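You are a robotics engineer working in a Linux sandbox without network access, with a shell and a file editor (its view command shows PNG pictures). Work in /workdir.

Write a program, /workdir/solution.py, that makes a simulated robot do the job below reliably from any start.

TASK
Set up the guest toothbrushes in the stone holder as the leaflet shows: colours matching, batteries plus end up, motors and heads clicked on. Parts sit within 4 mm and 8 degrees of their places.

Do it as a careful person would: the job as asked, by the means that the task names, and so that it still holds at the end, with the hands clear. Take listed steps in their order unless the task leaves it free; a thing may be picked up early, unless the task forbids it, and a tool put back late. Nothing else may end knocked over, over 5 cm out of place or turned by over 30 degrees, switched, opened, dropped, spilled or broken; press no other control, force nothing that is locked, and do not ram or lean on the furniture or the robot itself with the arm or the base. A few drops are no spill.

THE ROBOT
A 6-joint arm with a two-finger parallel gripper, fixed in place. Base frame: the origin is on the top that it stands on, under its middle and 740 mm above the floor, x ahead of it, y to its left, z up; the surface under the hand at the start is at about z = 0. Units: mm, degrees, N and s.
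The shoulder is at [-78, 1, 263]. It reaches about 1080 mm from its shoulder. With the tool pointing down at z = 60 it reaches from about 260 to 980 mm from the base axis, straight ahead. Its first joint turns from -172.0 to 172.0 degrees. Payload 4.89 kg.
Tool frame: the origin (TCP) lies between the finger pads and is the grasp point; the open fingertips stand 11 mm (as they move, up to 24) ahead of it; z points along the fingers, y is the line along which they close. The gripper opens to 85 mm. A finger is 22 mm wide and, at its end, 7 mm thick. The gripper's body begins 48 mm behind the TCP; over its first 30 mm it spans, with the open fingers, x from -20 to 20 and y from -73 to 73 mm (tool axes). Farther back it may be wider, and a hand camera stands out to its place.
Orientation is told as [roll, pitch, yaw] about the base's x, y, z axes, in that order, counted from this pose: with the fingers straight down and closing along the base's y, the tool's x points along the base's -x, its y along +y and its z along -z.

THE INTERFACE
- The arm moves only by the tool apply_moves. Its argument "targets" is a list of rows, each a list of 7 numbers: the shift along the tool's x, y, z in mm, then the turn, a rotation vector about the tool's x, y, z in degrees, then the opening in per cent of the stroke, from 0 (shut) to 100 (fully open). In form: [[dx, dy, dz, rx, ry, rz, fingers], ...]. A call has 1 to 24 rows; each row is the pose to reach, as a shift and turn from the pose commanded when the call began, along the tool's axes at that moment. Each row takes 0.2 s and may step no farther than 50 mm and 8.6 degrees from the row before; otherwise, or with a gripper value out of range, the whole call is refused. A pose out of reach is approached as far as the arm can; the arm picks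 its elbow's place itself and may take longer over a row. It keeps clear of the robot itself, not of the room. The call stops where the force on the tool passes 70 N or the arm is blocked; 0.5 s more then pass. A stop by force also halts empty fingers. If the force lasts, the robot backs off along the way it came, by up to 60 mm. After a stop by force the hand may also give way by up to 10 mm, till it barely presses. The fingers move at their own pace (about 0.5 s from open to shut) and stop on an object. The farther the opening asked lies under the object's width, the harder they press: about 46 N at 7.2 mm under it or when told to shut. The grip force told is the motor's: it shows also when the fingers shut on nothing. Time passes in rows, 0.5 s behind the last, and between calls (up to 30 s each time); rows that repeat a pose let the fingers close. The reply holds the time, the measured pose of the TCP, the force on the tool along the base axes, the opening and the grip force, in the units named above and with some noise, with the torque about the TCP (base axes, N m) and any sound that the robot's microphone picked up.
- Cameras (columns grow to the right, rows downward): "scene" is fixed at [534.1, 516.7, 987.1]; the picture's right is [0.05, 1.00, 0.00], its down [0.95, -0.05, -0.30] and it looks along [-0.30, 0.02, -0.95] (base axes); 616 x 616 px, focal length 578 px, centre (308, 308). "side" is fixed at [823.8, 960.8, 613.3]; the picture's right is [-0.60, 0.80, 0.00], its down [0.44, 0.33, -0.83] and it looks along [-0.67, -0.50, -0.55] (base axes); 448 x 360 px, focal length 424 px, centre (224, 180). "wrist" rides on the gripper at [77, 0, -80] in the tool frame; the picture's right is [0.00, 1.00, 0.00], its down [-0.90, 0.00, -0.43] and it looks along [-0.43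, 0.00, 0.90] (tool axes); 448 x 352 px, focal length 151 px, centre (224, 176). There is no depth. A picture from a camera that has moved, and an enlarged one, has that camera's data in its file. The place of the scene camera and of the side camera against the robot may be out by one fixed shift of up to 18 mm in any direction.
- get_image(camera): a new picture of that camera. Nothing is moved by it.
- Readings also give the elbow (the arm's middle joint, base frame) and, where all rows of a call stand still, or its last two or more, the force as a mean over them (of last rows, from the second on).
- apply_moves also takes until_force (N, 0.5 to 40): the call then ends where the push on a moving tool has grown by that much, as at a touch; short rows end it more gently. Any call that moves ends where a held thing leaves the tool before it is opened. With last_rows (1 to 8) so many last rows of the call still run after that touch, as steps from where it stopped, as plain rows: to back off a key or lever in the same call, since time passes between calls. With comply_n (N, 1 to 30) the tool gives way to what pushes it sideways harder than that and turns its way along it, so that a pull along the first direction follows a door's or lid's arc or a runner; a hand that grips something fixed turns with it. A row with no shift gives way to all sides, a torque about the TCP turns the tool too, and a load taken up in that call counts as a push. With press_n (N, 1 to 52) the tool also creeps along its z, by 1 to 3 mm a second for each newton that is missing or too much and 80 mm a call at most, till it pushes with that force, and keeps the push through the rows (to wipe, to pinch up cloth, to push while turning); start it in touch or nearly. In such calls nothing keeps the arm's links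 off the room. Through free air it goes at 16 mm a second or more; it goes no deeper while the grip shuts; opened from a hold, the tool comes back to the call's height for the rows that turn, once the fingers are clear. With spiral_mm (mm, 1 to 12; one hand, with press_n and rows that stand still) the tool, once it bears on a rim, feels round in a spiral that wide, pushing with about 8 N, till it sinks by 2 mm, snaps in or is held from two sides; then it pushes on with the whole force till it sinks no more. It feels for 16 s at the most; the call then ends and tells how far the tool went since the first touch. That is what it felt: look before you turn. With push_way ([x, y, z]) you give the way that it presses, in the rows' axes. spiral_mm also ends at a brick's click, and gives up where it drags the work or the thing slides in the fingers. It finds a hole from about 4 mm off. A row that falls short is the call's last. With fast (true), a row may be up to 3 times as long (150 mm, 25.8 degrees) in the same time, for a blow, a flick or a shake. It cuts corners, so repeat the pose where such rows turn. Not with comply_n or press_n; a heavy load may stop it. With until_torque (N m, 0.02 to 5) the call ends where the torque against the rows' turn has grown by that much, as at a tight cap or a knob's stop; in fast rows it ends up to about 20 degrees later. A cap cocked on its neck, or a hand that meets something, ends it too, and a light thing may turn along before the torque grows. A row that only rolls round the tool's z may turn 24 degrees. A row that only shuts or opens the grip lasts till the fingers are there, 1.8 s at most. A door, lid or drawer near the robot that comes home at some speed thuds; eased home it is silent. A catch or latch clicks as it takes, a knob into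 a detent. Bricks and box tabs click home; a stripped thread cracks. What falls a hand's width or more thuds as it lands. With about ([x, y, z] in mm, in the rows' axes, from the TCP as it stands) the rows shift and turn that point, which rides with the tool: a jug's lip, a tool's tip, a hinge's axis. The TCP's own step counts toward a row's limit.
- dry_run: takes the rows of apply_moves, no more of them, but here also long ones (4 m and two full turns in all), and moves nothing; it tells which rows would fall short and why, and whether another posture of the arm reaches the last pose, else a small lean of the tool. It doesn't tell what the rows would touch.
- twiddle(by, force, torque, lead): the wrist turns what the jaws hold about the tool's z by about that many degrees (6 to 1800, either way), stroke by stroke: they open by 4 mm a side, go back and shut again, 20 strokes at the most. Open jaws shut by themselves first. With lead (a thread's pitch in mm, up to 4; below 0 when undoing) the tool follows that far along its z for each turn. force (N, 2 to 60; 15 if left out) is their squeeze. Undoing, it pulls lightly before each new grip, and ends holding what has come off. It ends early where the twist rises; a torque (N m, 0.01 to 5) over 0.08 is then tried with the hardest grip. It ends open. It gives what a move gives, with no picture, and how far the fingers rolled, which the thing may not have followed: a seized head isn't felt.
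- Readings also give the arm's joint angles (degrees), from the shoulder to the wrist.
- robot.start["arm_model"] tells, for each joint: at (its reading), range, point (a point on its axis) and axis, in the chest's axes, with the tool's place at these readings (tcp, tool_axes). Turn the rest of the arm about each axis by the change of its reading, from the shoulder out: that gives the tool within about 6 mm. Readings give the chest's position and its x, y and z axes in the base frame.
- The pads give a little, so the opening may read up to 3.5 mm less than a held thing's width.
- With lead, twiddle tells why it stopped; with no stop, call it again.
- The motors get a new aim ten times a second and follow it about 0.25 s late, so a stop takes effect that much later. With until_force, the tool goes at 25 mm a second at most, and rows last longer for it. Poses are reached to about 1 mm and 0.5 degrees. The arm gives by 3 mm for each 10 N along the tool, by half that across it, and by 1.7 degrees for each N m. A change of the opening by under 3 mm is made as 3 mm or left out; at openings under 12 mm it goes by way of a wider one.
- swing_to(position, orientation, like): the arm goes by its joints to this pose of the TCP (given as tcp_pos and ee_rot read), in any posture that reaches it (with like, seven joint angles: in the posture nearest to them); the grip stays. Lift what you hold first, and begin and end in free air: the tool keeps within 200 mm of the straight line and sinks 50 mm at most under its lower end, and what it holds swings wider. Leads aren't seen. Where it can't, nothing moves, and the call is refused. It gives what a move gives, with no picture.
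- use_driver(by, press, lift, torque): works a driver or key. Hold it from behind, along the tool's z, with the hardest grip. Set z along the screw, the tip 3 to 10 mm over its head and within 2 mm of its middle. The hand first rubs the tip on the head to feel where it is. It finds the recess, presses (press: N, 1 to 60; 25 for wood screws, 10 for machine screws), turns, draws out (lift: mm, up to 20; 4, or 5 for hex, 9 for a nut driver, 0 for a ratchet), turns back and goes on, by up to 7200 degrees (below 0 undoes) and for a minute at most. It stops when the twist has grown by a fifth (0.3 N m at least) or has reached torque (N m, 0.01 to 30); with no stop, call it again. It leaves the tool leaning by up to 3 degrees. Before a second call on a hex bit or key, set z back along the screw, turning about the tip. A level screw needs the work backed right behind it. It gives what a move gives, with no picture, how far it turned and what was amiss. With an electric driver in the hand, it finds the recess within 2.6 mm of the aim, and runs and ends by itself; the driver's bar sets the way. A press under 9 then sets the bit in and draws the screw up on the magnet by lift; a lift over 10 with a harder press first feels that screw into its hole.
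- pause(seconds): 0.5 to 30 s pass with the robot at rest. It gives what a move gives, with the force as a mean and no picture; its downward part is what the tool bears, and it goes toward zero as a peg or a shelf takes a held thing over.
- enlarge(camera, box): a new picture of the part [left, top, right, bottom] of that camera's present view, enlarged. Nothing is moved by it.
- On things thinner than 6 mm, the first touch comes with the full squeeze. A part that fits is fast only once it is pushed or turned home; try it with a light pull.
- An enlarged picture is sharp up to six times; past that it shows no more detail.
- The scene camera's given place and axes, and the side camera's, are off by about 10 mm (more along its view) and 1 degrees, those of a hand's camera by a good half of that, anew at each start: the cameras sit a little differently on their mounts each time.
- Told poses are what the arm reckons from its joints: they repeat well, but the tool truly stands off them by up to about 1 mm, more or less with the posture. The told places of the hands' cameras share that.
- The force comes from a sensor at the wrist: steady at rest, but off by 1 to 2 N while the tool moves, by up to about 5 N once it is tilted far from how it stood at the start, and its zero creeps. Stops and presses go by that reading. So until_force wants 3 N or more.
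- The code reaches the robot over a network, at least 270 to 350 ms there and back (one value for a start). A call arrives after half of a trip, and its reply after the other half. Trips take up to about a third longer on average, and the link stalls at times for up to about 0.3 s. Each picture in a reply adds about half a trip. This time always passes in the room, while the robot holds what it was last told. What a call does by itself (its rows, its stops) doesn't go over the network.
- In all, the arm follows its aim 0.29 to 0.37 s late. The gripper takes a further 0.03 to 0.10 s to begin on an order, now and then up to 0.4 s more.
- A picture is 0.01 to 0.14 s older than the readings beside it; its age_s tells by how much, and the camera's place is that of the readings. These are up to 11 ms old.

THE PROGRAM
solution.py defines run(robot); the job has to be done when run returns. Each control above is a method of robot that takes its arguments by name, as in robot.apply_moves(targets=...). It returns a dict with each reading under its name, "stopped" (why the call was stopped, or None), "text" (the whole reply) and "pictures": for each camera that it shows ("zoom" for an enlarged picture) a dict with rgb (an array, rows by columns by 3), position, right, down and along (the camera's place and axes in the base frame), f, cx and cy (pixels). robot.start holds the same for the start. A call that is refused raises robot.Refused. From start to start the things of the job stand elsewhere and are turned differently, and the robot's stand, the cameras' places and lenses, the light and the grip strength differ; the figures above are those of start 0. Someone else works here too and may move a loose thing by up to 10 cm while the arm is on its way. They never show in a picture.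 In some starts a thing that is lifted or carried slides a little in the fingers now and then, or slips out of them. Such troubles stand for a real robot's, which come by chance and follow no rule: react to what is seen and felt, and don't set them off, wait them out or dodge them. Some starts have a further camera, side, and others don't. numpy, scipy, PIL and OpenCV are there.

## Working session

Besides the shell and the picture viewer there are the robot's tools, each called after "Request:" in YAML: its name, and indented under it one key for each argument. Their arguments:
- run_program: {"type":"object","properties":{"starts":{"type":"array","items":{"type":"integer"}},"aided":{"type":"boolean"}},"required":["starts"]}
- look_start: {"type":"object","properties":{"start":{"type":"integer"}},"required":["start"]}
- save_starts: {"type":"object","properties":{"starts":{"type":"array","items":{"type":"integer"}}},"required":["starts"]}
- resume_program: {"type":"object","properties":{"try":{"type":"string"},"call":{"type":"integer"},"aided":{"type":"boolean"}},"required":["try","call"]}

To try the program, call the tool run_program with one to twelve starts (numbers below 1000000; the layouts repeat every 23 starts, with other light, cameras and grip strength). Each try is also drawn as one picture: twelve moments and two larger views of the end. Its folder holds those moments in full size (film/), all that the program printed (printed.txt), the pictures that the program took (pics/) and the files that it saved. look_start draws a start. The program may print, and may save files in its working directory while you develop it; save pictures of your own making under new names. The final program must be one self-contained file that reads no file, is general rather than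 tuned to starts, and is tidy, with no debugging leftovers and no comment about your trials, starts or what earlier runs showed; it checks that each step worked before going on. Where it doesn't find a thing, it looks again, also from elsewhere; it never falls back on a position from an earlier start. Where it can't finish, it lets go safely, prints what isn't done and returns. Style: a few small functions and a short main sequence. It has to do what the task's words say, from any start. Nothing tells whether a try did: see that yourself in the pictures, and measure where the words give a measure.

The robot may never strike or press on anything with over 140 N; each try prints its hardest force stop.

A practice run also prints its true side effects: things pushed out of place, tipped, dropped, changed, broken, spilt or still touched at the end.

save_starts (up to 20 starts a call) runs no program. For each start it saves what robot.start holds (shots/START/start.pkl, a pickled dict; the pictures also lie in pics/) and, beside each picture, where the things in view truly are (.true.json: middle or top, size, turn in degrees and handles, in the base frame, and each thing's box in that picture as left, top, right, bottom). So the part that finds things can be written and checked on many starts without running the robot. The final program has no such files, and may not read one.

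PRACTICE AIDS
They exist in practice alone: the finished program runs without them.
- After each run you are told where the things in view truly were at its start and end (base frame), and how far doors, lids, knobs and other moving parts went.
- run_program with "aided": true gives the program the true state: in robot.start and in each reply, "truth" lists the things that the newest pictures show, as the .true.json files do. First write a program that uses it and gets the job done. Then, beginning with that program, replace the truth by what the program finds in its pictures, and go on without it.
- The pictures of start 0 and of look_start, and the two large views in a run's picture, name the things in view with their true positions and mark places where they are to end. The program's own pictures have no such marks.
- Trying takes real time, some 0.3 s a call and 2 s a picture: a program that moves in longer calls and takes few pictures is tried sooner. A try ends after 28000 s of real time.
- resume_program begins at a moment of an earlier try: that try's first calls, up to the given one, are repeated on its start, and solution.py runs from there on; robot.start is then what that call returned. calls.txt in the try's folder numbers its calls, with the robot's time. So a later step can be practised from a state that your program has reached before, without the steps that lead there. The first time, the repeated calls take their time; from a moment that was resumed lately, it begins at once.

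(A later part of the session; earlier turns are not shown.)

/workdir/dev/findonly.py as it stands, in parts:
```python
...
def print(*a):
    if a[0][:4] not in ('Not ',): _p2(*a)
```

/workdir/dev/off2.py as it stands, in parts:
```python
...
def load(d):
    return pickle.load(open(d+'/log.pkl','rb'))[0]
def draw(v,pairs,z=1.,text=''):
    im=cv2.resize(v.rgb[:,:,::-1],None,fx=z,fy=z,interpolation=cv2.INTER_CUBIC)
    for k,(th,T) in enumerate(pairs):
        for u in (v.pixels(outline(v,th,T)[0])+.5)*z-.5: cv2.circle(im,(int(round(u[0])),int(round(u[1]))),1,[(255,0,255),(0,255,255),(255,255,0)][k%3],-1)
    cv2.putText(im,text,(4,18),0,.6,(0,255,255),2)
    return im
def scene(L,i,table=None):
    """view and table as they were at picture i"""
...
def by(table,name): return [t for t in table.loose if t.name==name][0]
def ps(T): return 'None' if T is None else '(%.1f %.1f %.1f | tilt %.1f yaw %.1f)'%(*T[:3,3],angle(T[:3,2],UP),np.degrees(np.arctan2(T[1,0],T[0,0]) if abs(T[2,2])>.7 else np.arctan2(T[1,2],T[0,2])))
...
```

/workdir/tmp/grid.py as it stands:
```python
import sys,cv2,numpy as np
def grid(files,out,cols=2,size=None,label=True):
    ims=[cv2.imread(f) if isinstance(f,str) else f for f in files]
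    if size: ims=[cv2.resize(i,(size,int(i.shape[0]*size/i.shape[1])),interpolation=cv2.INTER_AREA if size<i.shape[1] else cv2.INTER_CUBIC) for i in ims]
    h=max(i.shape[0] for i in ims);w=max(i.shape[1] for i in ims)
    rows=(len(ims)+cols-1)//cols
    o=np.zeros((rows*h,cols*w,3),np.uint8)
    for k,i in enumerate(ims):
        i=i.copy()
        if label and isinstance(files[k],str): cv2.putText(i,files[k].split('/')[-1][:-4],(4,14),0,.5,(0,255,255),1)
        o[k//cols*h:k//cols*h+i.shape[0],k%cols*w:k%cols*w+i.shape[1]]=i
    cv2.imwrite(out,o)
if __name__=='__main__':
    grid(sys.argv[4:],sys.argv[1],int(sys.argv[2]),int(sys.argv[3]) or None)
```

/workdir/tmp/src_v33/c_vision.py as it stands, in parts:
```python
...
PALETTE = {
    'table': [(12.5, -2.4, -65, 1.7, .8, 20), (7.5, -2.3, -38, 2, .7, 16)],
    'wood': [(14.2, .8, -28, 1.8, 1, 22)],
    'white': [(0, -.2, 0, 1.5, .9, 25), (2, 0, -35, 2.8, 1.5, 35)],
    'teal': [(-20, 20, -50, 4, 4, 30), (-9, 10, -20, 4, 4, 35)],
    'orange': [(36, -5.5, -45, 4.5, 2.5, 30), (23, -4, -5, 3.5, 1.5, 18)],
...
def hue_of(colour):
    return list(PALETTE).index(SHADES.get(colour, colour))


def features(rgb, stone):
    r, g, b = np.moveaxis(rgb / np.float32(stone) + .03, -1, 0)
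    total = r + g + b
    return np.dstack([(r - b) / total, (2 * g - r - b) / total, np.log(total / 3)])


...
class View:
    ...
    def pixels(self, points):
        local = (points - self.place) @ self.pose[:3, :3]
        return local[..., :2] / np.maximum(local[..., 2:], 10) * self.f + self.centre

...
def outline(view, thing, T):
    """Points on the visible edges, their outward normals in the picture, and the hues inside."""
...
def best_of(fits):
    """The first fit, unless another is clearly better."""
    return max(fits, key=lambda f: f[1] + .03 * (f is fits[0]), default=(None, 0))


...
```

Request:
run_program:
  starts: [156,201,202,203,204,205,206,207,208,209,210,211]

```text
start 156: the program ran to its end; ended at 1002 s after 666 calls; force stops 0; side effects: none; picture: runs/033_start156/film.png
truly, at the start (base frame, mm): stone holder middle [402.0, 458.0, 19.0], turned -121.0 degrees; brush handle middle [274.0, 267.0, 34.0], turned -115.0 degrees; battery middle [362.0, 804.0, 25.0], turned -150.0 degrees; brush handle middle [478.0, 151.0, 34.0], turned 138.0 degrees; battery middle [480.0, 724.0, 25.0], turned 57.0 degrees; travel toothpaste middle [323.0, 697.0, 49.0], turned -102.0 degrees; rinsing cup middle [52.0, 819.0, 38.0], turned 21.0 degrees; brush motor middle [368.0, 192.0, 14.0], turned -27.0 degrees; brush head middle [209.0, 680.0, 58.0], turned 98.0 degrees; brush motor middle [166.0, 382.0, 14.0], turned -68.0 degrees; brush head middle [203.0, 725.0, 58.0], turned 98.0 degrees; leaflet middle [-32.0, 435.0, 133.0], turned 85.0 degrees; peg block middle [210.0, 657.0, 16.0], turned 98.0 degrees
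truly, at the end (base frame, mm): stone holder middle [402.0, 458.0, 19.0], turned -121.0 degrees; brush handle middle [449.0, 535.0, 42.0], turned -147.0 degrees; battery middle [449.0, 534.0, 63.0], turned 148.0 degrees; brush handle middle [419.0, 484.0, 42.0], turned 151.0 degrees; battery middle [419.0, 484.0, 63.0], turned 8.0 degrees; travel toothpaste middle [392.0, 439.0, 71.0], turned -122.0 degrees; rinsing cup middle [361.0, 388.0, 60.0], turned -83.0 degrees; brush motor middle [449.0, 535.0, 111.0], turned -123.0 degrees; brush head middle [447.0, 536.0, 178.0], turned -122.0 degrees; brush motor middle [419.0, 484.0, 111.0], turned -121.0 degrees; brush head middle [417.0, 486.0, 178.0], turned -121.0 degrees; peg block middle [210.0, 657.0, 16.0], turned 98.0 degrees
The set is complete.

start 201: the program ran to its end; ended at 1002 s after 655 calls; force stops 0; side effects: none; picture: runs/033_start201/film.png
truly, at the start (base frame, mm): stone holder middle [121.0, 541.0, 19.0], turned -142.0 degrees; brush handle middle [-98.0, 334.0, 34.0], turned -129.0 degrees; battery middle [259.0, 540.0, 25.0], turned 87.0 degrees; brush handle middle [192.0, 422.0, 34.0], turned -61.0 degrees; battery middle [193.0, 684.0, 25.0], turned 140.0 degrees; travel toothpaste middle [461.0, 624.0, 49.0], turned 63.0 degrees; rinsing cup middle [173.0, 754.0, 38.0], turned -110.0 degrees; brush motor middle [-73.0, 541.0, 14.0], turned -83.0 degrees; brush head middle [338.0, 735.0, 58.0], turned 23.0 degrees; brush motor middle [-102.0, 451.0, 14.0], turned 71.0 degrees; brush head middle [380.0, 753.0, 58.0], turned 23.0 degrees; leaflet middle [-103.0, 763.0, 133.0], turned 43.0 degrees
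truly, at the end (base frame, mm): stone holder middle [121.0, 542.0, 19.0], turned -142.0 degrees; brush handle middle [192.0, 598.0, 42.0], turned 173.0 degrees; battery middle [146.0, 562.0, 63.0], turned 93.0 degrees; brush handle middle [146.0, 562.0, 42.0], turned -71.0 degrees; battery middle [192.0, 598.0, 63.0], turned 131.0 degrees; travel toothpaste middle [104.0, 528.0, 71.0], turned 37.0 degrees; rinsing cup middle [58.0, 491.0, 60.0], turned -97.0 degrees; brush motor middle [192.0, 598.0, 111.0], turned -142.0 degrees; brush head middle [190.0, 599.0, 178.0], turned -142.0 degrees; brush motor middle [146.0, 562.0, 111.0], turned -143.0 degrees; brush head middle [145.0, 564.0, 178.0], turned -142.0 degrees; peg block middle [316.0, 728.0, 16.0], turned 23.0 degrees
The set is complete.

start 202: the program ran to its end; ended at 1125 s after 683 calls; force stops 0; side effects: none; picture: runs/033_start202/film.png
truly, at the start (base frame, mm): stone holder middle [402.0, 458.0, 19.0], turned -121.0 degrees; brush handle middle [274.0, 267.0, 34.0], turned -115.0 degrees; battery middle [362.0, 804.0, 25.0], turned -150.0 degrees; brush handle middle [478.0, 151.0, 34.0], turned 138.0 degrees; battery middle [480.0, 724.0, 25.0], turned 57.0 degrees; travel toothpaste middle [323.0, 697.0, 49.0], turned -102.0 degrees; rinsing cup middle [52.0, 819.0, 38.0], turned 21.0 degrees; brush motor middle [368.0, 191.0, 14.0], turned -27.0 degrees; brush head middle [209.0, 680.0, 58.0], turned 98.0 degrees; brush motor middle [166.0, 382.0, 14.0], turned -68.0 degrees; brush head middle [203.0, 725.0, 58.0], turned 98.0 degrees
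truly, at the end (base frame, mm): stone holder middle [402.0, 458.0, 19.0], turned -121.0 degrees; brush handle middle [449.0, 535.0, 42.0], turned -150.0 degrees; battery middle [449.0, 535.0, 63.0], turned 148.0 degrees; brush handle middle [419.0, 485.0, 42.0], turned 137.0 degrees; battery middle [418.0, 485.0, 63.0], turned 12.0 degrees; travel toothpaste middle [391.0, 439.0, 71.0], turned -122.0 degrees; rinsing cup middle [361.0, 388.0, 60.0], turned -76.0 degrees; brush motor middle [449.0, 535.0, 111.0], turned -121.0 degrees; brush head middle [447.0, 536.0, 178.0], turned -121.0 degrees; brush motor middle [419.0, 485.0, 111.0], turned -123.0 degrees; brush head middle [417.0, 487.0, 178.0], turned -120.0 degrees; peg block middle [210.0, 657.0, 16.0], turned 98.0 degrees; leaflet middle [-32.0, 435.0, 133.0], turned 85.0 degrees
The set is complete.

start 203: the program ran to its end; ended at 1137 s after 721 calls; force stops 0; side effects: none; picture: runs/033_start203/film.png
truly, at the start (base frame, mm): stone holder middle [179.0, 460.0, 19.0], turned 82.0 degrees; brush handle middle [65.0, 573.0, 34.0], turned -4.0 degrees; battery middle [310.0, 819.0, 25.0], turned 70.0 degrees; brush handle middle [299.0, 526.0, 34.0], turned -3.0 degrees; battery middle [197.0, 621.0, 25.0], turned -48.0 degrees; travel toothpaste middle [5.0, 526.0, 49.0], turned -67.0 degrees; rinsing cup middle [86.0, 887.0, 38.0], turned -124.0 degrees; brush motor middle [77.0, 383.0, 14.0], turned -99.0 degrees; brush head middle [76.0, 735.0, 58.0], turned 93.0 degrees; brush motor middle [11.0, 383.0, 14.0], turned -80.0 degrees; brush head middle [74.0, 781.0, 58.0], turned 93.0 degrees; peg block middle [75.0, 712.0, 16.0], turned 93.0 degrees; leaflet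 middle [-162.0, 341.0, 133.0], turned 97.0 degrees
truly, at the end (base frame, mm): stone holder middle [179.0, 460.0, 19.0], turned 82.0 degrees; brush handle middle [167.0, 371.0, 42.0], turned -26.0 degrees; battery middle [175.0, 428.0, 63.0], turned -12.0 degrees; brush handle middle [175.0, 428.0, 42.0], turned -4.0 degrees; battery middle [167.0, 371.0, 63.0], turned -44.0 degrees; travel toothpaste middle [183.0, 482.0, 71.0], turned -99.0 degrees; rinsing cup middle [191.0, 539.0, 60.0], turned 179.0 degrees; brush motor middle [167.0, 371.0, 111.0], turned 81.0 degrees; brush head middle [169.0, 371.0, 178.0], turned 82.0 degrees; brush motor middle [175.0, 428.0, 111.0], turned 81.0 degrees; brush head middle [177.0, 428.0, 178.0], turned 82.0 degrees; peg block middle [75.0, 712.0, 16.0], turned 93.0 degrees; leaflet middle [-162.0, 341.0, 133.0], turned 97.0 degrees
The set is complete.

start 204: the program ran to its end; ended at 966 s after 648 calls; force stops 0; side effects: none; picture: runs/033_start204/film.png
truly, at the start (base frame, mm): stone holder middle [414.0, 335.0, 19.0], turned -4.0 degrees; brush handle middle [283.0, 197.0, 34.0], turned -34.0 degrees; battery middle [610.0, 266.0, 25.0], turned 21.0 degrees; brush handle middle [188.0, 242.0, 34.0], turned -115.0 degrees; battery middle [580.0, 249.0, 25.0], turned -44.0 degrees; travel toothpaste middle [647.0, 646.0, 49.0], turned 170.0 degrees; rinsing cup middle [754.0, 418.0, 38.0], turned 53.0 degrees; brush motor middle [379.0, 110.0, 14.0], turned 47.0 degrees; brush head middle [547.0, 571.0, 58.0], turned 75.0 degrees; brush motor middle [451.0, 11.0, 14.0], turned -129.0 degrees; brush head middle [559.0, 615.0, 58.0], turned 75.0 degrees
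truly, at the end (base frame, mm): stone holder middle [414.0, 335.0, 19.0], turned -4.0 degrees; brush handle middle [325.0, 342.0, 42.0], turned 7.0 degrees; battery middle [383.0, 338.0, 63.0], turned 15.0 degrees; brush handle middle [383.0, 338.0, 42.0], turned -102.0 degrees; battery middle [325.0, 342.0, 63.0], turned -36.0 degrees; travel toothpaste middle [437.0, 333.0, 71.0], turned -4.0 degrees; rinsing cup middle [495.0, 330.0, 60.0], turned 67.0 degrees; brush motor middle [325.0, 342.0, 111.0], turned -4.0 degrees; brush head middle [325.0, 340.0, 178.0], turned -4.0 degrees; brush motor middle [383.0, 338.0, 111.0], turned -4.0 degrees; brush head middle [383.0, 335.0, 178.0], turned -3.0 degrees; leaflet middle [279.0, 596.0, 133.0], turned 41.0 degrees; peg block middle [539.0, 549.0, 16.0], turned 75.0 degrees
The set is complete.

start 205: the program ran to its end; ended at 1035 s after 676 calls; force stops 0; side effects: none; picture: runs/033_start205/film.png
truly, at the start (base frame, mm): stone holder middle [264.0, 452.0, 19.0], turned -99.0 degrees; brush handle middle [402.0, 308.0, 34.0], turned -154.0 degrees; battery middle [389.0, 711.0, 25.0], turned -59.0 degrees; brush handle middle [220.0, 177.0, 34.0], turned -90.0 degrees; battery middle [385.0, 399.0, 25.0], turned 166.0 degrees; travel toothpaste middle [435.0, 711.0, 49.0], turned -131.0 degrees; rinsing cup middle [176.0, 666.0, 38.0], turned -5.0 degrees; brush motor middle [371.0, 231.0, 14.0], turned 175.0 degrees; brush head middle [261.0, 719.0, 58.0], turned 89.0 degrees; brush motor middle [189.0, 286.0, 14.0], turned 155.0 degrees; brush head middle [262.0, 765.0, 58.0], turned 89.0 degrees; leaflet middle [-64.0, 373.0, 133.0], turned 85.0 degrees; peg block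 middle [259.0, 696.0, 16.0], turned 89.0 degrees
truly, at the end (base frame, mm): stone holder middle [265.0, 452.0, 19.0], turned -99.0 degrees; brush handle middle [279.0, 541.0, 42.0], turned -151.0 degrees; battery middle [279.0, 541.0, 63.0], turned -90.0 degrees; brush handle middle [269.0, 484.0, 42.0], turned -19.0 degrees; battery middle [270.0, 484.0, 63.0], turned -178.0 degrees; travel toothpaste middle [261.0, 430.0, 71.0], turned -100.0 degrees; rinsing cup middle [252.0, 373.0, 60.0], turned -26.0 degrees; brush motor middle [279.0, 541.0, 111.0], turned -99.0 degrees; brush head middle [277.0, 542.0, 178.0], turned -100.0 degrees; brush motor middle [269.0, 484.0, 111.0], turned -100.0 degrees; brush head middle [267.0, 484.0, 178.0], turned -99.0 degrees; peg block middle [259.0, 696.0, 16.0], turned 89.0 degrees; leaflet middle [-64.0, 373.0, 133.0], turned 85.0 degrees
The set is complete.

start 206: the program ran to its end; ended at 1216 s after 744 calls; force stops 0; side effects: none; picture: runs/033_start206/film.png
truly, at the start (base frame, mm): stone holder middle [196.0, 387.0, 19.0], turned -112.0 degrees; brush handle middle [81.0, 531.0, 34.0], turned -55.0 degrees; battery middle [208.0, 636.0, 25.0], turned 131.0 degrees; brush handle middle [336.0, 385.0, 34.0], turned 83.0 degrees; battery middle [329.0, 605.0, 25.0], turned 86.0 degrees; travel toothpaste middle [26.0, 748.0, 49.0], turned -90.0 degrees; rinsing cup middle [106.0, 845.0, 38.0], turned 174.0 degrees; brush motor middle [166.0, 185.0, 14.0], turned 67.0 degrees; brush head middle [95.0, 702.0, 58.0], turned 97.0 degrees; brush motor middle [344.0, 242.0, 14.0], turned -18.0 degrees; brush head middle [90.0, 747.0, 58.0], turned 97.0 degrees; leaflet middle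 [-106.0, 521.0, 133.0], turned 90.0 degrees; peg block middle [96.0, 679.0, 16.0], turned 97.0 degrees
truly, at the end (base frame, mm): stone holder middle [196.0, 387.0, 19.0], turned -112.0 degrees; brush handle middle [229.0, 471.0, 42.0], turned -75.0 degrees; battery middle [229.0, 471.0, 63.0], turned 99.0 degrees; brush handle middle [208.0, 417.0, 42.0], turned 89.0 degrees; battery middle [208.0, 417.0, 63.0], turned 55.0 degrees; travel toothpaste middle [188.0, 366.0, 71.0], turned -110.0 degrees; rinsing cup middle [166.0, 312.0, 60.0], turned 54.0 degrees; brush motor middle [229.0, 471.0, 111.0], turned -109.0 degrees; brush head middle [227.0, 472.0, 178.0], turned -112.0 degrees; brush motor middle [208.0, 417.0, 111.0], turned -110.0 degrees; brush head middle [206.0, 418.0, 178.0], turned -113.0 degrees
The teal head: it slipped out of the fingers.
The set is complete.

start 207: the program ran to its end; ended at 1068 s after 701 calls; force stops 0; side effects: none; picture: runs/033_start207/film.png
truly, at the start (base frame, mm): stone holder middle [216.0, 516.0, 19.0], turned 83.0 degrees; brush handle middle [162.0, 319.0, 34.0], turned -5.0 degrees; battery middle [75.0, 515.0, 25.0], turned 2.0 degrees; brush handle middle [84.0, 162.0, 34.0], turned -30.0 degrees; battery middle [249.0, 854.0, 25.0], turned 68.0 degrees; travel toothpaste middle [76.0, 830.0, 49.0], turned 73.0 degrees; rinsing cup middle [365.0, 505.0, 38.0], turned -90.0 degrees; brush motor middle [94.0, 591.0, 14.0], turned 92.0 degrees; brush head middle [154.0, 818.0, 58.0], turned 82.0 degrees; brush motor middle [115.0, 339.0, 14.0], turned -91.0 degrees; brush head middle [161.0, 864.0, 58.0], turned 82.0 degrees
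truly, at the end (base frame, mm): stone holder middle [216.0, 516.0, 19.0], turned 83.0 degrees; brush handle middle [206.0, 427.0, 42.0], turned 7.0 degrees; battery middle [206.0, 427.0, 63.0], turned -32.0 degrees; brush handle middle [213.0, 484.0, 42.0], turned 22.0 degrees; battery middle [213.0, 485.0, 63.0], turned 38.0 degrees; travel toothpaste middle [220.0, 538.0, 71.0], turned -96.0 degrees; rinsing cup middle [226.0, 596.0, 60.0], turned -82.0 degrees; brush motor middle [206.0, 427.0, 111.0], turned 84.0 degrees; brush head middle [209.0, 427.0, 179.0], turned 83.0 degrees; brush motor middle [213.0, 484.0, 111.0], turned 83.0 degrees; brush head middle [215.0, 484.0, 178.0], turned 82.0 degrees; leaflet middle [-73.0, 513.0, 133.0], turned 84.0 degrees; peg block middle [149.0, 796.0, 16.0], turned 82.0 degrees
The set is complete.

start 208: the program ran to its end; ended at 1086 s after 710 calls; force stops 0; side effects: none; picture: runs/033_start208/film.png
truly, at the start (base frame, mm): stone holder middle [391.0, 374.0, 19.0], turned -179.0 degrees; brush handle middle [144.0, 616.0, 34.0], turned 15.0 degrees; battery middle [368.0, 744.0, 25.0], turned -101.0 degrees; brush handle middle [303.0, 536.0, 34.0], turned -96.0 degrees; battery middle [101.0, 618.0, 25.0], turned -40.0 degrees; travel toothpaste middle [133.0, 757.0, 49.0], turned -68.0 degrees; rinsing cup middle [229.0, 475.0, 38.0], turned -22.0 degrees; brush motor middle [457.0, 252.0, 14.0], turned -126.0 degrees; brush head middle [252.0, 785.0, 58.0], turned 118.0 degrees; brush motor middle [206.0, 372.0, 14.0], turned -132.0 degrees; brush head middle [231.0, 825.0, 58.0], turned 118.0 degrees; leaflet middle [-57.0, 580.0, 133.0], turned 92.0 degrees; peg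 block middle [261.0, 763.0, 16.0], turned 118.0 degrees
truly, at the end (base frame, mm): stone holder middle [391.0, 374.0, 19.0], turned -179.0 degrees; brush handle middle [481.0, 375.0, 42.0], turned -66.0 degrees; battery middle [481.0, 375.0, 63.0], turned -156.0 degrees; brush handle middle [423.0, 374.0, 42.0], turned -127.0 degrees; battery middle [423.0, 374.0, 63.0], turned -128.0 degrees; travel toothpaste middle [368.0, 373.0, 71.0], turned -179.0 degrees; rinsing cup middle [309.0, 372.0, 60.0], turned 68.0 degrees; brush motor middle [481.0, 375.0, 111.0], turned 179.0 degrees; brush head middle [481.0, 377.0, 178.0], turned -180.0 degrees; brush motor middle [423.0, 374.0, 111.0], turned -179.0 degrees; brush head middle [423.0, 376.0, 178.0], turned -180.0 degrees; peg block middle [261.0, 763.0, 16.0], turned 118.0 degrees; leaflet middle [-57.0, 580.0, 133.0], turned 92.0 degrees
The cup: it slipped out of the fingers.
The set is complete.

start 209: the program ran to its end; ended at 1074 s after 707 calls; force stops 0; side effects: none; picture: runs/033_start209/film.png
truly, at the start (base frame, mm): stone holder middle [359.0, 417.0, 19.0], turned 35.0 degrees; brush handle middle [99.0, 610.0, 34.0], turned 137.0 degrees; battery middle [199.0, 628.0, 25.0], turned -132.0 degrees; brush handle middle [335.0, 157.0, 34.0], turned -47.0 degrees; battery middle [254.0, 575.0, 25.0], turned 100.0 degrees; travel toothpaste middle [332.0, 716.0, 49.0], turned 69.0 degrees; rinsing cup middle [170.0, 466.0, 38.0], turned -62.0 degrees; brush motor middle [175.0, 356.0, 14.0], turned -128.0 degrees; brush head middle [151.0, 801.0, 58.0], turned 82.0 degrees; brush motor middle [229.0, 247.0, 14.0], turned 26.0 degrees; brush head middle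 [157.0, 846.0, 58.0], turned 82.0 degrees; leaflet middle [-59.0, 586.0, 133.0], turned 93.0 degrees; peg block middle [145.0, 778.0, 16.0], turned 82.0 degrees
truly, at the end (base frame, mm): stone holder middle [359.0, 417.0, 19.0], turned 35.0 degrees; brush handle middle [286.0, 364.0, 42.0], turned 93.0 degrees; battery middle [286.0, 364.0, 63.0], turned -159.0 degrees; brush handle middle [333.0, 398.0, 42.0], turned -42.0 degrees; battery middle [333.0, 399.0, 63.0], turned 63.0 degrees; travel toothpaste middle [376.0, 429.0, 71.0], turned 37.0 degrees; rinsing cup middle [425.0, 464.0, 60.0], turned -99.0 degrees; brush motor middle [286.0, 364.0, 111.0], turned 36.0 degrees; brush head middle [287.0, 362.0, 178.0], turned 34.0 degrees; brush motor middle [333.0, 398.0, 111.0], turned 36.0 degrees; brush head middle [335.0, 397.0, 178.0], turned 36.0 degrees
The teal motor: it slipped out of the fingers.
The set is complete.

start 210: the program ran to its end; ended at 1111 s after 709 calls; force stops 0; side effects: none; picture: runs/033_start210/film.png
truly, at the start (base frame, mm): stone holder middle [253.0, 516.0, 19.0], turned 10.0 degrees; brush handle middle [266.0, 218.0, 34.0], turned 5.0 degrees; battery middle [177.0, 619.0, 25.0], turned 69.0 degrees; brush handle middle [236.0, 335.0, 34.0], turned 131.0 degrees; battery middle [227.0, 678.0, 25.0], turned 148.0 degrees; travel toothpaste middle [56.0, 706.0, 49.0], turned -141.0 degrees; rinsing cup middle [-9.0, 824.0, 38.0], turned -65.0 degrees; brush motor middle [151.0, 371.0, 14.0], turned -39.0 degrees; brush head middle [270.0, 816.0, 58.0], turned 85.0 degrees; brush motor middle [436.0, 364.0, 14.0], turned -121.0 degrees; brush head middle [274.0, 862.0, 58.0],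 turned 85.0 degrees
truly, at the end (base frame, mm): stone holder middle [253.0, 516.0, 19.0], turned 10.0 degrees; brush handle middle [165.0, 501.0, 42.0], turned 57.0 degrees; battery middle [165.0, 501.0, 63.0], turned 79.0 degrees; brush handle middle [222.0, 511.0, 42.0], turned 143.0 degrees; battery middle [223.0, 511.0, 63.0], turned 155.0 degrees; travel toothpaste middle [276.0, 519.0, 71.0], turned -170.0 degrees; rinsing cup middle [333.0, 529.0, 60.0], turned -88.0 degrees; brush motor middle [165.0, 501.0, 111.0], turned 12.0 degrees; brush head middle [166.0, 499.0, 178.0], turned 10.0 degrees; brush motor middle [222.0, 511.0, 111.0], turned 9.0 degrees; brush head middle [223.0, 509.0, 178.0], turned 11.0 degrees; peg block middle [266.0, 793.0, 16.0], turned 85.0 degrees
The teal head: it slipped out of the fingers.
The set is complete.

start 211: the program ran to its end; ended at 1026 s after 658 calls; force stops 0; side effects: none; picture: runs/033_start211/film.png
truly, at the start (base frame, mm): stone holder middle [224.0, 479.0, 19.0], turned -92.0 degrees; brush handle middle [337.0, 457.0, 34.0], turned 71.0 degrees; battery middle [135.0, 858.0, 25.0], turned 4.0 degrees; brush handle middle [106.0, 357.0, 34.0], turned 71.0 degrees; battery middle [108.0, 597.0, 25.0], turned 177.0 degrees; travel toothpaste middle [365.0, 755.0, 49.0], turned -112.0 degrees; rinsing cup middle [358.0, 589.0, 38.0], turned 72.0 degrees; brush motor middle [85.0, 499.0, 14.0], turned -65.0 degrees; brush head middle [250.0, 727.0, 58.0], turned 86.0 degrees; brush motor middle [116.0, 237.0, 14.0], turned 7.0 degrees; brush head middle [253.0, 773.0, 58.0], turned 86.0 degrees
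truly, at the end (base frame, mm): stone holder middle [224.0, 479.0, 19.0], turned -92.0 degrees; brush handle middle [228.0, 570.0, 42.0], turned 85.0 degrees; battery middle [225.0, 512.0, 63.0], turned -85.0 degrees; brush handle middle [225.0, 512.0, 42.0], turned 52.0 degrees; battery middle [228.0, 569.0, 63.0], turned 159.0 degrees; travel toothpaste middle [223.0, 457.0, 71.0], turned -92.0 degrees; rinsing cup middle [220.0, 399.0, 60.0], turned 72.0 degrees; brush motor middle [228.0, 570.0, 111.0], turned -93.0 degrees; brush head middle [226.0, 570.0, 178.0], turned -93.0 degrees; brush motor middle [225.0, 512.0, 111.0], turned -90.0 degrees; brush head middle [223.0, 512.0, 178.0], turned -92.0 degrees; peg block middle [246.0, 704.0, 16.0], turned 86.0 degrees; leaflet middle [-109.0, 446.0, 133.0], turned 82.0 degrees
The set is complete.
```

```bash
cd /workdir; grep -h PRINT runs/03[23]*/log.txt | sed 's/^[0-9|]* //; s/The [a-z ]*: //' | cut -c1-60 | sort | uniq -c | sort -rn; grep -E "False|SHOVE|PLAN none|review|Traceback" runs/03[23]*/log.txt | cut -c6-125 | head -20; grep -h "held shift" runs/03[23]*/log.txt | awk '$4>3{n++} $NF<45{m++} END{print NR,"held measurements;",n,"shifted >3 mm;",m+0,"weak"}'; grep -h "inspect.*True" runs/03[23]*/log.txt | sed 's/.* q//' | sort -n | head -8 | tr '\n' ' '; grep -h "pressed" runs/03[23]*/log.txt | awk '{print $3}' | sort | uniq -c
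```

```text
     23 PRINT The set is complete.
     12 PRINT it slipped out of the fingers.
      1 PRINT things have been moved.
      1 PRINT Not done: orange handle, battery for the teal handle, 
      1 PRINT Gave up: not found: orange handle.
032_start142/log.txt:217|73 inspect battery for the orange handle False (223.1 512.7 42.3 | tilt 0.3 yaw -77.5) q0.74 
033_start203/log.txt:192|65 inspect battery for the teal handle False (166.3 369.7 41.6 | tilt 0.0 yaw 6.7) q0.71 
033_start206/log.txt:456|131 PLAN none teal head
033_start206/log.txt:456|131 SHOVE teal head (215.6 580.0 7.3 | tilt 91.4 yaw 148.7) [158.1 570.3  29.2] [199.4 602.   2
033_start206/log.txt:500|141 review: moved
293 held measurements; 5 shifted >3 mm; 29 weak
0.49  0.56  0.58  0.59  0.62  0.62  0.65  0.65       93 True
```

```bash
cd /workdir; cat > tmp/t12.py <<'E'
exec(open('dev/off2.py').read())
def agree(views,thing,T):
    seen=[]
    for view in views:
        points, normals, hues = outline(view, thing, T)
        x, y = np.int32(view.pixels(points) - 3 * normals + .5).T
        s=view.hues[hues,y,x]; seen.append({list(PALETTE)[h]:(int((hues==h).sum()),round(float(s[hues==h].mean()),2)) for h in set(hues) if h!=2})
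    return seen
if __name__=='__main__':
  ims=[]
  for d,i,name in (('032_start142',73,'battery for the orange handle'),('033_start203',65,'battery for the teal handle')):
    L=load('runs/'+d)
    for k in (i,i+1):
        v,tb=scene(L,k); t=by(tb,name); T,q=best_of([f[1:] for f in L[k]['fits']])
        print(d,k,ps(T),round(q,2),agree([v],t,T),np.round(L[-1]['stone'])); ims.append(cv2.resize(draw(v,[(t,T)]),(336,264)))
  cv2.imwrite('tmp/a.png',np.hstack(ims))
E
python3 tmp/t12.py
```

```text
032_start142 73 (221.2 511.9 41.6 | tilt 1.6 yaw -77.3) 0.74 [{'yellow': (40, 0.14), 'navy': (1, 0.0)}] [132. 130. 123.]
032_start142 74 (223.4 512.8 38.6 | tilt 1.8 yaw -76.5) 0.72 [{'yellow': (38, 0.29)}] [132. 130. 123.]
033_start203 65 (164.9 368.4 41.3 | tilt 0.4 yaw 6.9) 0.71 [{'yellow': (33, 0.08)}] [210. 194. 178.]
033_start203 66 (165.1 368.5 41.3 | tilt 1.6 yaw 7.2) 0.74 [{'yellow': (37, 0.21)}] [210. 194. 178.]
```

View /workdir/tmp/a.png

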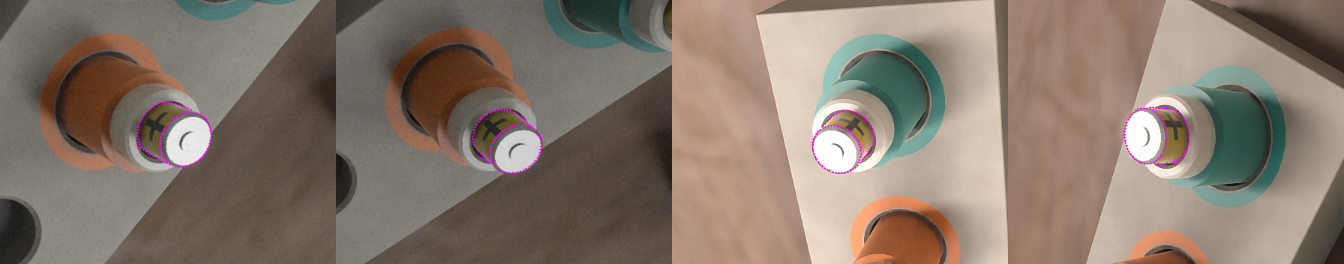

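```bash
cd /workdir; cat > tmp/t13.py <<'E'
exec(open('dev/off2.py').read())
from multiprocessing import Pool
def job(d):
    L=load(d); out=[]
    for i,l in enumerate(L[:-1]):
        fs=[f for f in l['fits'] if f[0].startswith('battery')]
        if l['tag']!='inspect' or not fs: continue
        T,q=best_of([f[1:] for f in fs])
        if q<.6 or T[2,2]<.98 or not 30<T[2,3]<46: continue
        v,tb=scene(L,i); t=by(tb,fs[0][0])
        points,normals,hues=outline(v,t,T); x,y=np.int32(v.pixels(points)-3*normals+.5)[hues==hue_of('yellow')].T
        if len(x)<5: continue
        F=features(cv2.GaussianBlur(np.float32(v.rgb),(0,0),.9),L[-1]['stone'])[y,x]*100
        out.append((int(d.split('start')[1]),i,v.hues[hue_of('yellow'),y,x].mean(),*np.median(F,0),*F.std(0)))
    return out
R=np.array(sum(Pool(2).map(job,sorted(glob.glob('runs/02[567]_*')+glob.glob('runs/03[23]_*'))),[]))
R=R[np.argsort(R[:,2])]; print(len(R),np.percentile(R[:,2],[0,5,25,50,75])); print(R[:12]); print(np.percentile(R[:,3:6],[5,25,50,75,95],axis=0))
E
OMP_NUM_THREADS=1 OPENBLAS_NUM_THREADS=1 python3 tmp/t13.py
```

```text
183 [0.08 0.25 0.4  0.52 0.59]
[[203.    65.     0.08   8.43   4.29 -39.01   3.52   1.79  35.83]
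 [  4.   104.     0.11   8.25   4.17 -38.11   3.96   2.37  39.88]
 [141.    89.     0.11   9.75   5.66 -47.78   4.1    2.45  33.15]
 [142.    73.     0.14   8.67   5.26 -38.22   4.1    2.41  40.71]
 [  3.   114.     0.17   9.93   5.71 -37.31   4.3    2.45  39.32]
 [158.    85.     0.17   9.73   4.96 -40.81   4.16   2.48  37.88]
 [102.    85.     0.18  10.32   6.19 -40.88   3.52   1.98  34.71]
 [103.    64.     0.18   9.52   4.75 -48.31   4.06   2.48  40.8 ]
 [203.    66.     0.21  11.27   5.4  -51.02   4.17   2.6   34.65]
 [211.    84.     0.25  10.62   6.77 -50.39   4.17   2.51  34.9 ]
 [  5.    87.     0.26  12.     6.59 -39.72   3.41   1.87  30.41]
 [210.    97.     0.27   8.58   4.81 -39.06   5.67   3.53  29.77]]
[[  9.97   5.45 -60.48]
 [ 12.28   6.96 -50.43]
 [ 14.15   8.4  -43.58]
 [ 15.47   9.62 -38.22]
 [ 17.4   10.49 -28.27]]
```

```bash
cd /workdir && cat src/c_vision.py && cat tmp/t13.py && cat tmp/t12.py
```

```text
# -------------------------------------------------------------------------------------- vision

# For each hue: warmth, greenness and log brightness against the holder's stone, in hundredths,
# then their spreads. Further rows are for the same hue in sheen or shadow.
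PALETTE = {
    'table': [(12.5, -2.4, -65, 1.7, .8, 20), (7.5, -2.3, -38, 2, .7, 16)],
    'wood': [(14.2, .8, -28, 1.8, 1, 22)],
    'white': [(0, -.2, 0, 1.5, .9, 25), (2, 0, -35, 2.8, 1.5, 35)],
    'teal': [(-20, 20, -50, 4, 4, 30), (-9, 10, -20, 4, 4, 35)],
    'orange': [(36, -5.5, -45, 4.5, 2.5, 30), (23, -4, -5, 3.5, 1.5, 18)],
    'yellow': [(31, 18, -55, 4.5, 4.5, 25)],
    'green': [(1, 22, -85, 3, 6, 30)],
    'navy': [(2.5, -4, -127, 3.9, 1.5, 20)],
}
SHADES = {'board': 'wood', **dict.fromkeys(('stone', 'steel', 'paper', 'rim', 'hole'), 'white')}


def hue_of(colour):
    return list(PALETTE).index(SHADES.get(colour, colour))


def features(rgb, stone):
    r, g, b = np.moveaxis(rgb / np.float32(stone) + .03, -1, 0)
    total = r + g + b
    return np.dstack([(r - b) / total, (2 * g - r - b) / total, np.log(total / 3)])


def classify(rgb, stone):
    """For each hue of the palette, how likely each pixel has it."""
    seen = features(rgb, stone)
    odds = [sum((1 + np.sum(((seen - row[:3]) / row[3:]) ** 2, -1) / 8) ** -5 / row[3:].prod()
                for row in np.float32(rows) / 100) for rows in PALETTE.values()]
    return odds / np.sum(odds, axis=0)


def sample(image, pixels):
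    return cv2.remap(image, np.float32(pixels), None, cv2.INTER_LINEAR, None, cv2.BORDER_REPLICATE)


def covered(points, cameras, things):
    """Which points the things hide from the cameras."""
    marks = points[..., None, :] + unit(cameras - points)[..., None, :] * np.geomspace(
        [2], [250], 50)
    return np.any([(thing.gap(marks, 1) < -.3).any(-1) for thing in things], axis=0)


class View:
    """A picture, its camera, and the things and the balls of the hand that may be in the way."""

    def __init__(self, picture, mount, stone, things, balls):
        self.rgb, self.f, self.things, self.balls = picture['rgb'], picture['f'], things, balls
        self.size = np.array(self.rgb.shape[1::-1])
        self.centre = np.array([picture['cx'], picture['cy']]) - .5
        axes = np.array([picture['right'], picture['down'], picture['along']]).T
        self.told = pose(picture['position'], turn_of(axes))
        self.pose = self.told @ mount
        smooth = cv2.GaussianBlur(np.float32(self.rgb), (0, 0), .9)
        self.lab = cv2.cvtColor(smooth / 255, cv2.COLOR_RGB2Lab)
        self.hues = classify(smooth, stone)

    @property
    def place(self):
        return self.pose[:3, 3]

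    def pixels(self, points):
        local = (points - self.place) @ self.pose[:3, :3]
        return local[..., :2] / np.maximum(local[..., 2:], 10) * self.f + self.centre

    def rays(self, pixels):
        return np.insert((pixels - self.centre) / self.f, 2, 1, axis=-1) @ self.pose[:3, :3].T

    def on_level(self, pixels, z):
        rays = self.rays(pixels)
        return self.place + rays * (z - self.place[2]) / np.minimum(rays[..., 2:], -.01)

    def scale(self, point):
        """Pixels per mm at a point."""
        return self.f / max((point - self.place) @ self.pose[:3, 2], 10)

    def apart(self, a, b):
        """How far two points lie apart across the line of sight."""
        return norm(np.cross(unit(b - self.place), a - b))

    def holds(self, pixels):
        return np.all((pixels > 4) & (pixels < self.size - 5), axis=-1)

    def shows(self, points, thing):
        """Which points of a thing are in sight."""
        others = [other for other in self.things if other is not thing and other.pose is not None]
        sights, balls = points - self.place, self.balls[:, :3] - self.place
        along = np.clip(unit(sights) @ balls.T, 0, norm(sights, axis=1, keepdims=True))
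        misses = norm(unit(sights)[:, None] * along[..., None] - balls, axis=2) > self.balls[:, 3]
        return self.holds(self.pixels(points)) & misses.all(1) & ~covered(points, self.place, others)

    def share_shown(self, thing, T):
        return self.shows(put(T, thing.corners), thing).mean()


def silhouettes(view, thing, T):
    """Colour and outer corners (in the base frame) of each piece, from the back to the front."""
    camera, layers = put(inv(T), view.place), []
    for index, (colour, corners, *facing) in enumerate(thing.pieces):
        sight = camera - corners.mean(0)
        if not facing:
            depth = norm(sight)
        ahead = index * np.sign(sight @ facing[0]) if facing else 0
        corners = put(T, corners)
        hull = cv2.convexHull(np.float32(view.pixels(corners)), returnPoints=False)[:, 0]
        layers.append(((-depth, ahead), colour, corners[hull]))
    return [layer[1:] for layer in sorted(layers, key=lambda layer: layer[0])]


def paint(shapes, size):
    """A picture that holds the number of the topmost shape, counted from 1."""
    image = np.zeros(size[::-1], np.uint8)
    for number, shape in enumerate(shapes, 1):
        cv2.fillConvexPoly(image, np.int32(np.round(shape * 16)), number, shift=4)
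    return image


def outline(view, thing, T):
    """Points on the visible edges, their outward normals in the picture, and the hues inside."""
    colours, hulls = zip(*silhouettes(view, thing, T))
    top = paint([view.pixels(hull) for hull in hulls], view.size)
    names, edges = np.array(('',) + colours), []
    for number, hull in enumerate(hulls, 1):
        loop = np.vstack([hull, hull[:1]])
        sides = np.diff(view.pixels(loop), axis=0)
        run = np.r_[0, np.cumsum(norm(sides, axis=1))]
        stops = np.arange(2, run[-1], max(4, run[-1] / 200))
        points = np.stack([np.interp(stops, run, column) for column in loop.T], -1)
        normals = unit(sides[np.searchsorted(run, stops) - 1, ::-1] * (1, -1))
        inner, outer = (top[tuple(np.int32(np.clip(
            view.pixels(points) + side * normals + .5, 0, view.size - 1)).T[::-1])]
            for side in (-1.5, 2))
        keep = (inner == number) & (outer < number) & (names[outer] != names[number])
        edges.append((points[keep], normals[keep], np.full(keep.sum(), hue_of(names[number]))))
    points, normals, hues = (np.concatenate(column) for column in zip(*edges))
    shown = view.shows(points, thing)
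    return points[shown], normals[shown], hues[shown]


def edge_offsets(view, pixels, normals, hues, reach):
    """How far along each normal the likeliest edge lies, and how sure that is (0 to 1)."""
    steps = np.arange(-int(2 * reach) - 5, int(2 * reach) + 6) / 2
    lines, rows = pixels[:, None] + normals[:, None] * steps[:, None], np.arange(len(pixels))
    lab = sample(view.lab, lines)
    hue = np.array([sample(layer, lines) for layer in view.hues])[hues, rows]
    slope = norm(lab[:, 6:-2] - lab[:, 2:-6], axis=2)
    before, here, after = slope[:, :-2], slope[:, 1:-1], slope[:, 2:]
    inside, outside = hue[:, 1:-9], hue[:, 9:-1]
    merit = here / (here + 6) * (.3 + inside * (1 - .4 * outside)) * (here >= before) * (here >= after)
    best = rows, np.argmax(merit * np.exp(-.5 * (steps[5:-5] / reach) ** 2), axis=1)
    between = .25 * (after - before)[best] / np.maximum((2 * here - before - after)[best], 1e-3)
    return steps[5:-5][best[1]] + np.clip(between, -.25, .25), np.minimum(merit[best] * 2, 1)


def misfit(view, thing, T, reach):
    """Edge points, the ways across them, the edges' distances in mm, and their sureness."""
    points, normals, hues = outline(view, thing, T)
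    if len(points) == 0:
        return points, points, np.zeros(0), np.zeros(0)
    pixels, reach = view.pixels(points), np.clip(reach * view.scale(put(T, thing.middle)), 2, 40)
    offsets, sure = edge_offsets(view, pixels, normals, hues, reach)
    found = pixels + normals * offsets[:, None]
    across = unit(np.cross(view.rays(found), view.rays(found + normals[:, ::-1] * (1, -1))))
    return points, across, dot(view.place - points, across), sure


def levers(frame, points, across):
    """How the points go across their edges as the frame shifts and turns."""
    turning = np.radians(np.cross(points - frame[:3, 3], across))
    return np.c_[across @ frame[:3, :3], turning @ frame[:3, :3]]


def fit(views, thing, guess, play, frame=None, reach=4, mount_play=(0,) * 6):
    """Brings the model onto the edges; returns its pose and the share of edges that agree.

    play is how far it may be off in shift and turn, about the frame given (level axes through its
    centre, if none is). With mount_play, the cameras are corrected too."""
    frame = pose(put(guess, thing.middle)) if frame is None else frame
    cameras, play, x, T = [view.pose for view in views], np.r_[play, mount_play], np.zeros(12), guess
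    for reach in np.geomspace(reach, 1, 4):
        found = [misfit(view, thing, T, reach) for view in views]
        J = np.vstack([np.c_[levers(frame, *edges[:2]), -levers(view.pose, *edges[:2])]
                       for view, edges in zip(views, found)]) * play
        off, sure = (np.concatenate([edges[k] for edges in found]) for k in (2, 3))
        if len(off) < 12:
            return guess, 0
        goal = off + J @ x
        for spread in np.geomspace(reach / 2, reach / 6, 5):
            weighted = J.T * sure / (1 + (off / spread) ** 2) * 600 / len(off)
            x = np.linalg.solve(weighted @ J + np.eye(12), weighted @ goal)
            off = goal - J @ x
        shift, turn, camera_shift, camera_turn = (x * play).reshape(4, 3)
        T = frame @ pose(shift, turn) @ inv(frame) @ guess
        for view, camera in zip(views, cameras):
            view.pose = camera @ pose(camera_shift, camera_turn)
    blur = .4 + .8 / views[0].scale(put(T, thing.middle))
    return T, np.mean(sure * np.exp(-(off / blur) ** 2))


def best_of(fits):
    """The first fit, unless another is clearly better."""
    return max(fits, key=lambda f: f[1] + .03 * (f is fits[0]), default=(None, 0))


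def colours_agree(views, thing, T):
    """Whether the right hues lie inside a thing's edges; white tells little where it has others."""
    seen, plain = [], hue_of(thing.pieces[0][0]) == hue_of('white')
    for view in views:
        points, normals, hues = outline(view, thing, T)
        x, y = np.int32(view.pixels(points) - 3 * normals + .5).T
        seen += list(view.hues[hues, y, x][plain | (hues != hue_of('white'))])
    return np.mean(seen or 0) > .15


def match(view, thing, T, slide):
    """Slides the painted model over the picture's hues; returns the best score and that pose."""
    centre = put(T, thing.middle)
    colours, hulls = zip(*silhouettes(view, thing, T))
    shrink = min(1, 40 / thing.size.max() / view.scale(centre))
    margin = int(min(slide * view.scale(centre) * shrink, 60)) + 1
    shapes = [np.clip(view.pixels(hull), -view.size, 2 * view.size) * shrink for hull in hulls]
    corner = np.vstack(shapes).min(0) - 4
    size = np.int32(np.vstack(shapes).max(0) - corner) + 5
    painted = np.array([-1, *map(hue_of, colours)])[paint([s - corner for s in shapes], size)]
    crop, scores, total = np.c_[np.eye(2) * shrink, margin - corner], 0, 0
    for hue in np.unique(painted)[1:]:
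        inside = np.float32(painted == hue)
        around = cv2.dilate(inside, np.ones((7, 7))) - inside
        seen = cv2.warpAffine(view.hues[hue], crop, size + 2 * margin)
        pattern, weight = inside / inside.sum() - around / around.sum(), inside.sum() ** .5
        scores, total = scores + weight * cv2.matchTemplate(seen, pattern, cv2.TM_CCORR), total + weight
    _, score, _, where = cv2.minMaxLoc(scores / total)
    pixel = view.pixels(centre) + (np.array(where) - margin) / shrink
    return score, pose(view.on_level(pixel, centre[2]) - centre) @ T


def search(view, thing, attitudes):
    """Scores and poses, the best first, for the thing in any of the attitudes."""
    pixels = np.argwhere(view.hues[hue_of(thing.pieces[0][0])] > .6)[::3, ::-1]
    places, cell = view.on_level(pixels, 25), max(50, thing.size.max() / 3)
    near = norm(places - SHOULDER, axis=1) < 1200
    _, groups, counts = np.unique(np.round(places[near] / cell) @ (1, 1000, 0),
                                  return_inverse=True, return_counts=True)
    found = []
    for group in np.flatnonzero(counts > 2):
        seed = pixels[near][groups == group].mean(0)
        for attitude in attitudes:
            centre = put(attitude, thing.middle)
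            T = pose(view.on_level(seed, centre[2]) - centre) @ attitude
            found.append(match(view, thing, T, cell * .7))
    found = [match(view, thing, T, cell / 4) for _, T in sorted(found, key=lambda f: -f[0])[:30]]
    return sorted(found, key=lambda f: -f[0])


def turn_to_views(views, part, T):
    """The pose turned about its axis as the views show it singly, which spares it their disagreement."""
    poses, qualities = zip(*(fit([view], part, T, (3, 3, 1, 1, 1, 10), T, reach=3) for view in views))
    turns = turn_of(inv(T) @ np.array(poses))[:, 2]
    return T @ pose(turn=UP * np.average(turns, weights=np.power(qualities, 4) + 1e-6))


def turn_to_button(views, part, T):
    """The pose turned about its axis to where the button is seen; None if it isn't."""
    options = T @ spins(72)
    spots = part.button + box((-2.5, 0, 2.5), (0,), (-2, 2, -9, 8))
    scores = np.zeros(len(options))
    for view in views:
        pixels, places = view.pixels(put(options, spots)), put(options, part.button)
        white, body = (sample(view.hues[hue_of(colour)], pixels).reshape(-1, 3, 4)
                       for colour in ('white', part.pieces[0][0]))
        facing = dot(options[:, :3, :3] @ FRONT, unit(view.place - places)) * view.shows(places, part)
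        scores += white[..., :2].mean((1, 2)) * body[..., 2:].mean((1, 2)) * facing * (facing > .25)
    return options[scores.argmax()] if scores.max() > .2 else None


def leaflet_guesses(view, leaflet):
    """Poses in which a straight border of a white patch is the leaflet's lower edge."""
    white, half = np.uint8(view.hues[hue_of('white')] > .5), leaflet.size[0] / 2
    for border in cv2.findContours(white, cv2.RETR_LIST, cv2.CHAIN_APPROX_NONE)[0]:
        pixels = cv2.approxPolyDP(border, 3, True)[:, 0]
        for ends in zip(pixels, np.roll(pixels, -1, axis=0)):
            a, b = view.on_level(np.array(ends), 0)
            if norm(ends[1] - ends[0]) > 25 and norm(b - a) < 3 * half and norm(a - view.place) < 1000:
                turn = UP * bearing(b - a)
                yield pose(a, turn) @ pose((half, 0, 0))
                yield pose(b, turn) @ pose((-half, 0, 0))


exec(open('dev/off2.py').read())
from multiprocessing import Pool
def job(d):
    L=load(d); out=[]
    for i,l in enumerate(L[:-1]):
        fs=[f for f in l['fits'] if f[0].startswith('battery')]
        if l['tag']!='inspect' or not fs: continue
        T,q=best_of([f[1:] for f in fs])
        if q<.6 or T[2,2]<.98 or not 30<T[2,3]<46: continue
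        v,tb=scene(L,i); t=by(tb,fs[0][0])
        points,normals,hues=outline(v,t,T); x,y=np.int32(v.pixels(points)-3*normals+.5)[hues==hue_of('yellow')].T
        if len(x)<5: continue
        F=features(cv2.GaussianBlur(np.float32(v.rgb),(0,0),.9),L[-1]['stone'])[y,x]*100
        out.append((int(d.split('start')[1]),i,v.hues[hue_of('yellow'),y,x].mean(),*np.median(F,0),*F.std(0)))
    return out
R=np.array(sum(Pool(2).map(job,sorted(glob.glob('runs/02[567]_*')+glob.glob('runs/03[23]_*'))),[]))
R=R[np.argsort(R[:,2])]; print(len(R),np.percentile(R[:,2],[0,5,25,50,75])); print(R[:12]); print(np.percentile(R[:,3:6],[5,25,50,75,95],axis=0))
exec(open('dev/off2.py').read())
def agree(views,thing,T):
    seen=[]
    for view in views:
        points, normals, hues = outline(view, thing, T)
        x, y = np.int32(view.pixels(points) - 3 * normals + .5).T
        s=view.hues[hues,y,x]; seen.append({list(PALETTE)[h]:(int((hues==h).sum()),round(float(s[hues==h].mean()),2)) for h in set(hues) if h!=2})
    return seen
if __name__=='__main__':
  ims=[]
  for d,i,name in (('032_start142',73,'battery for the orange handle'),('033_start203',65,'battery for the teal handle')):
    L=load('runs/'+d)
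    for k in (i,i+1):
        v,tb=scene(L,k); t=by(tb,name); T,q=best_of([f[1:] for f in L[k]['fits']])
        print(d,k,ps(T),round(q,2),agree([v],t,T),np.round(L[-1]['stone'])); ims.append(cv2.resize(draw(v,[(t,T)]),(336,264)))
  cv2.imwrite('tmp/a.png',np.hstack(ims))
```

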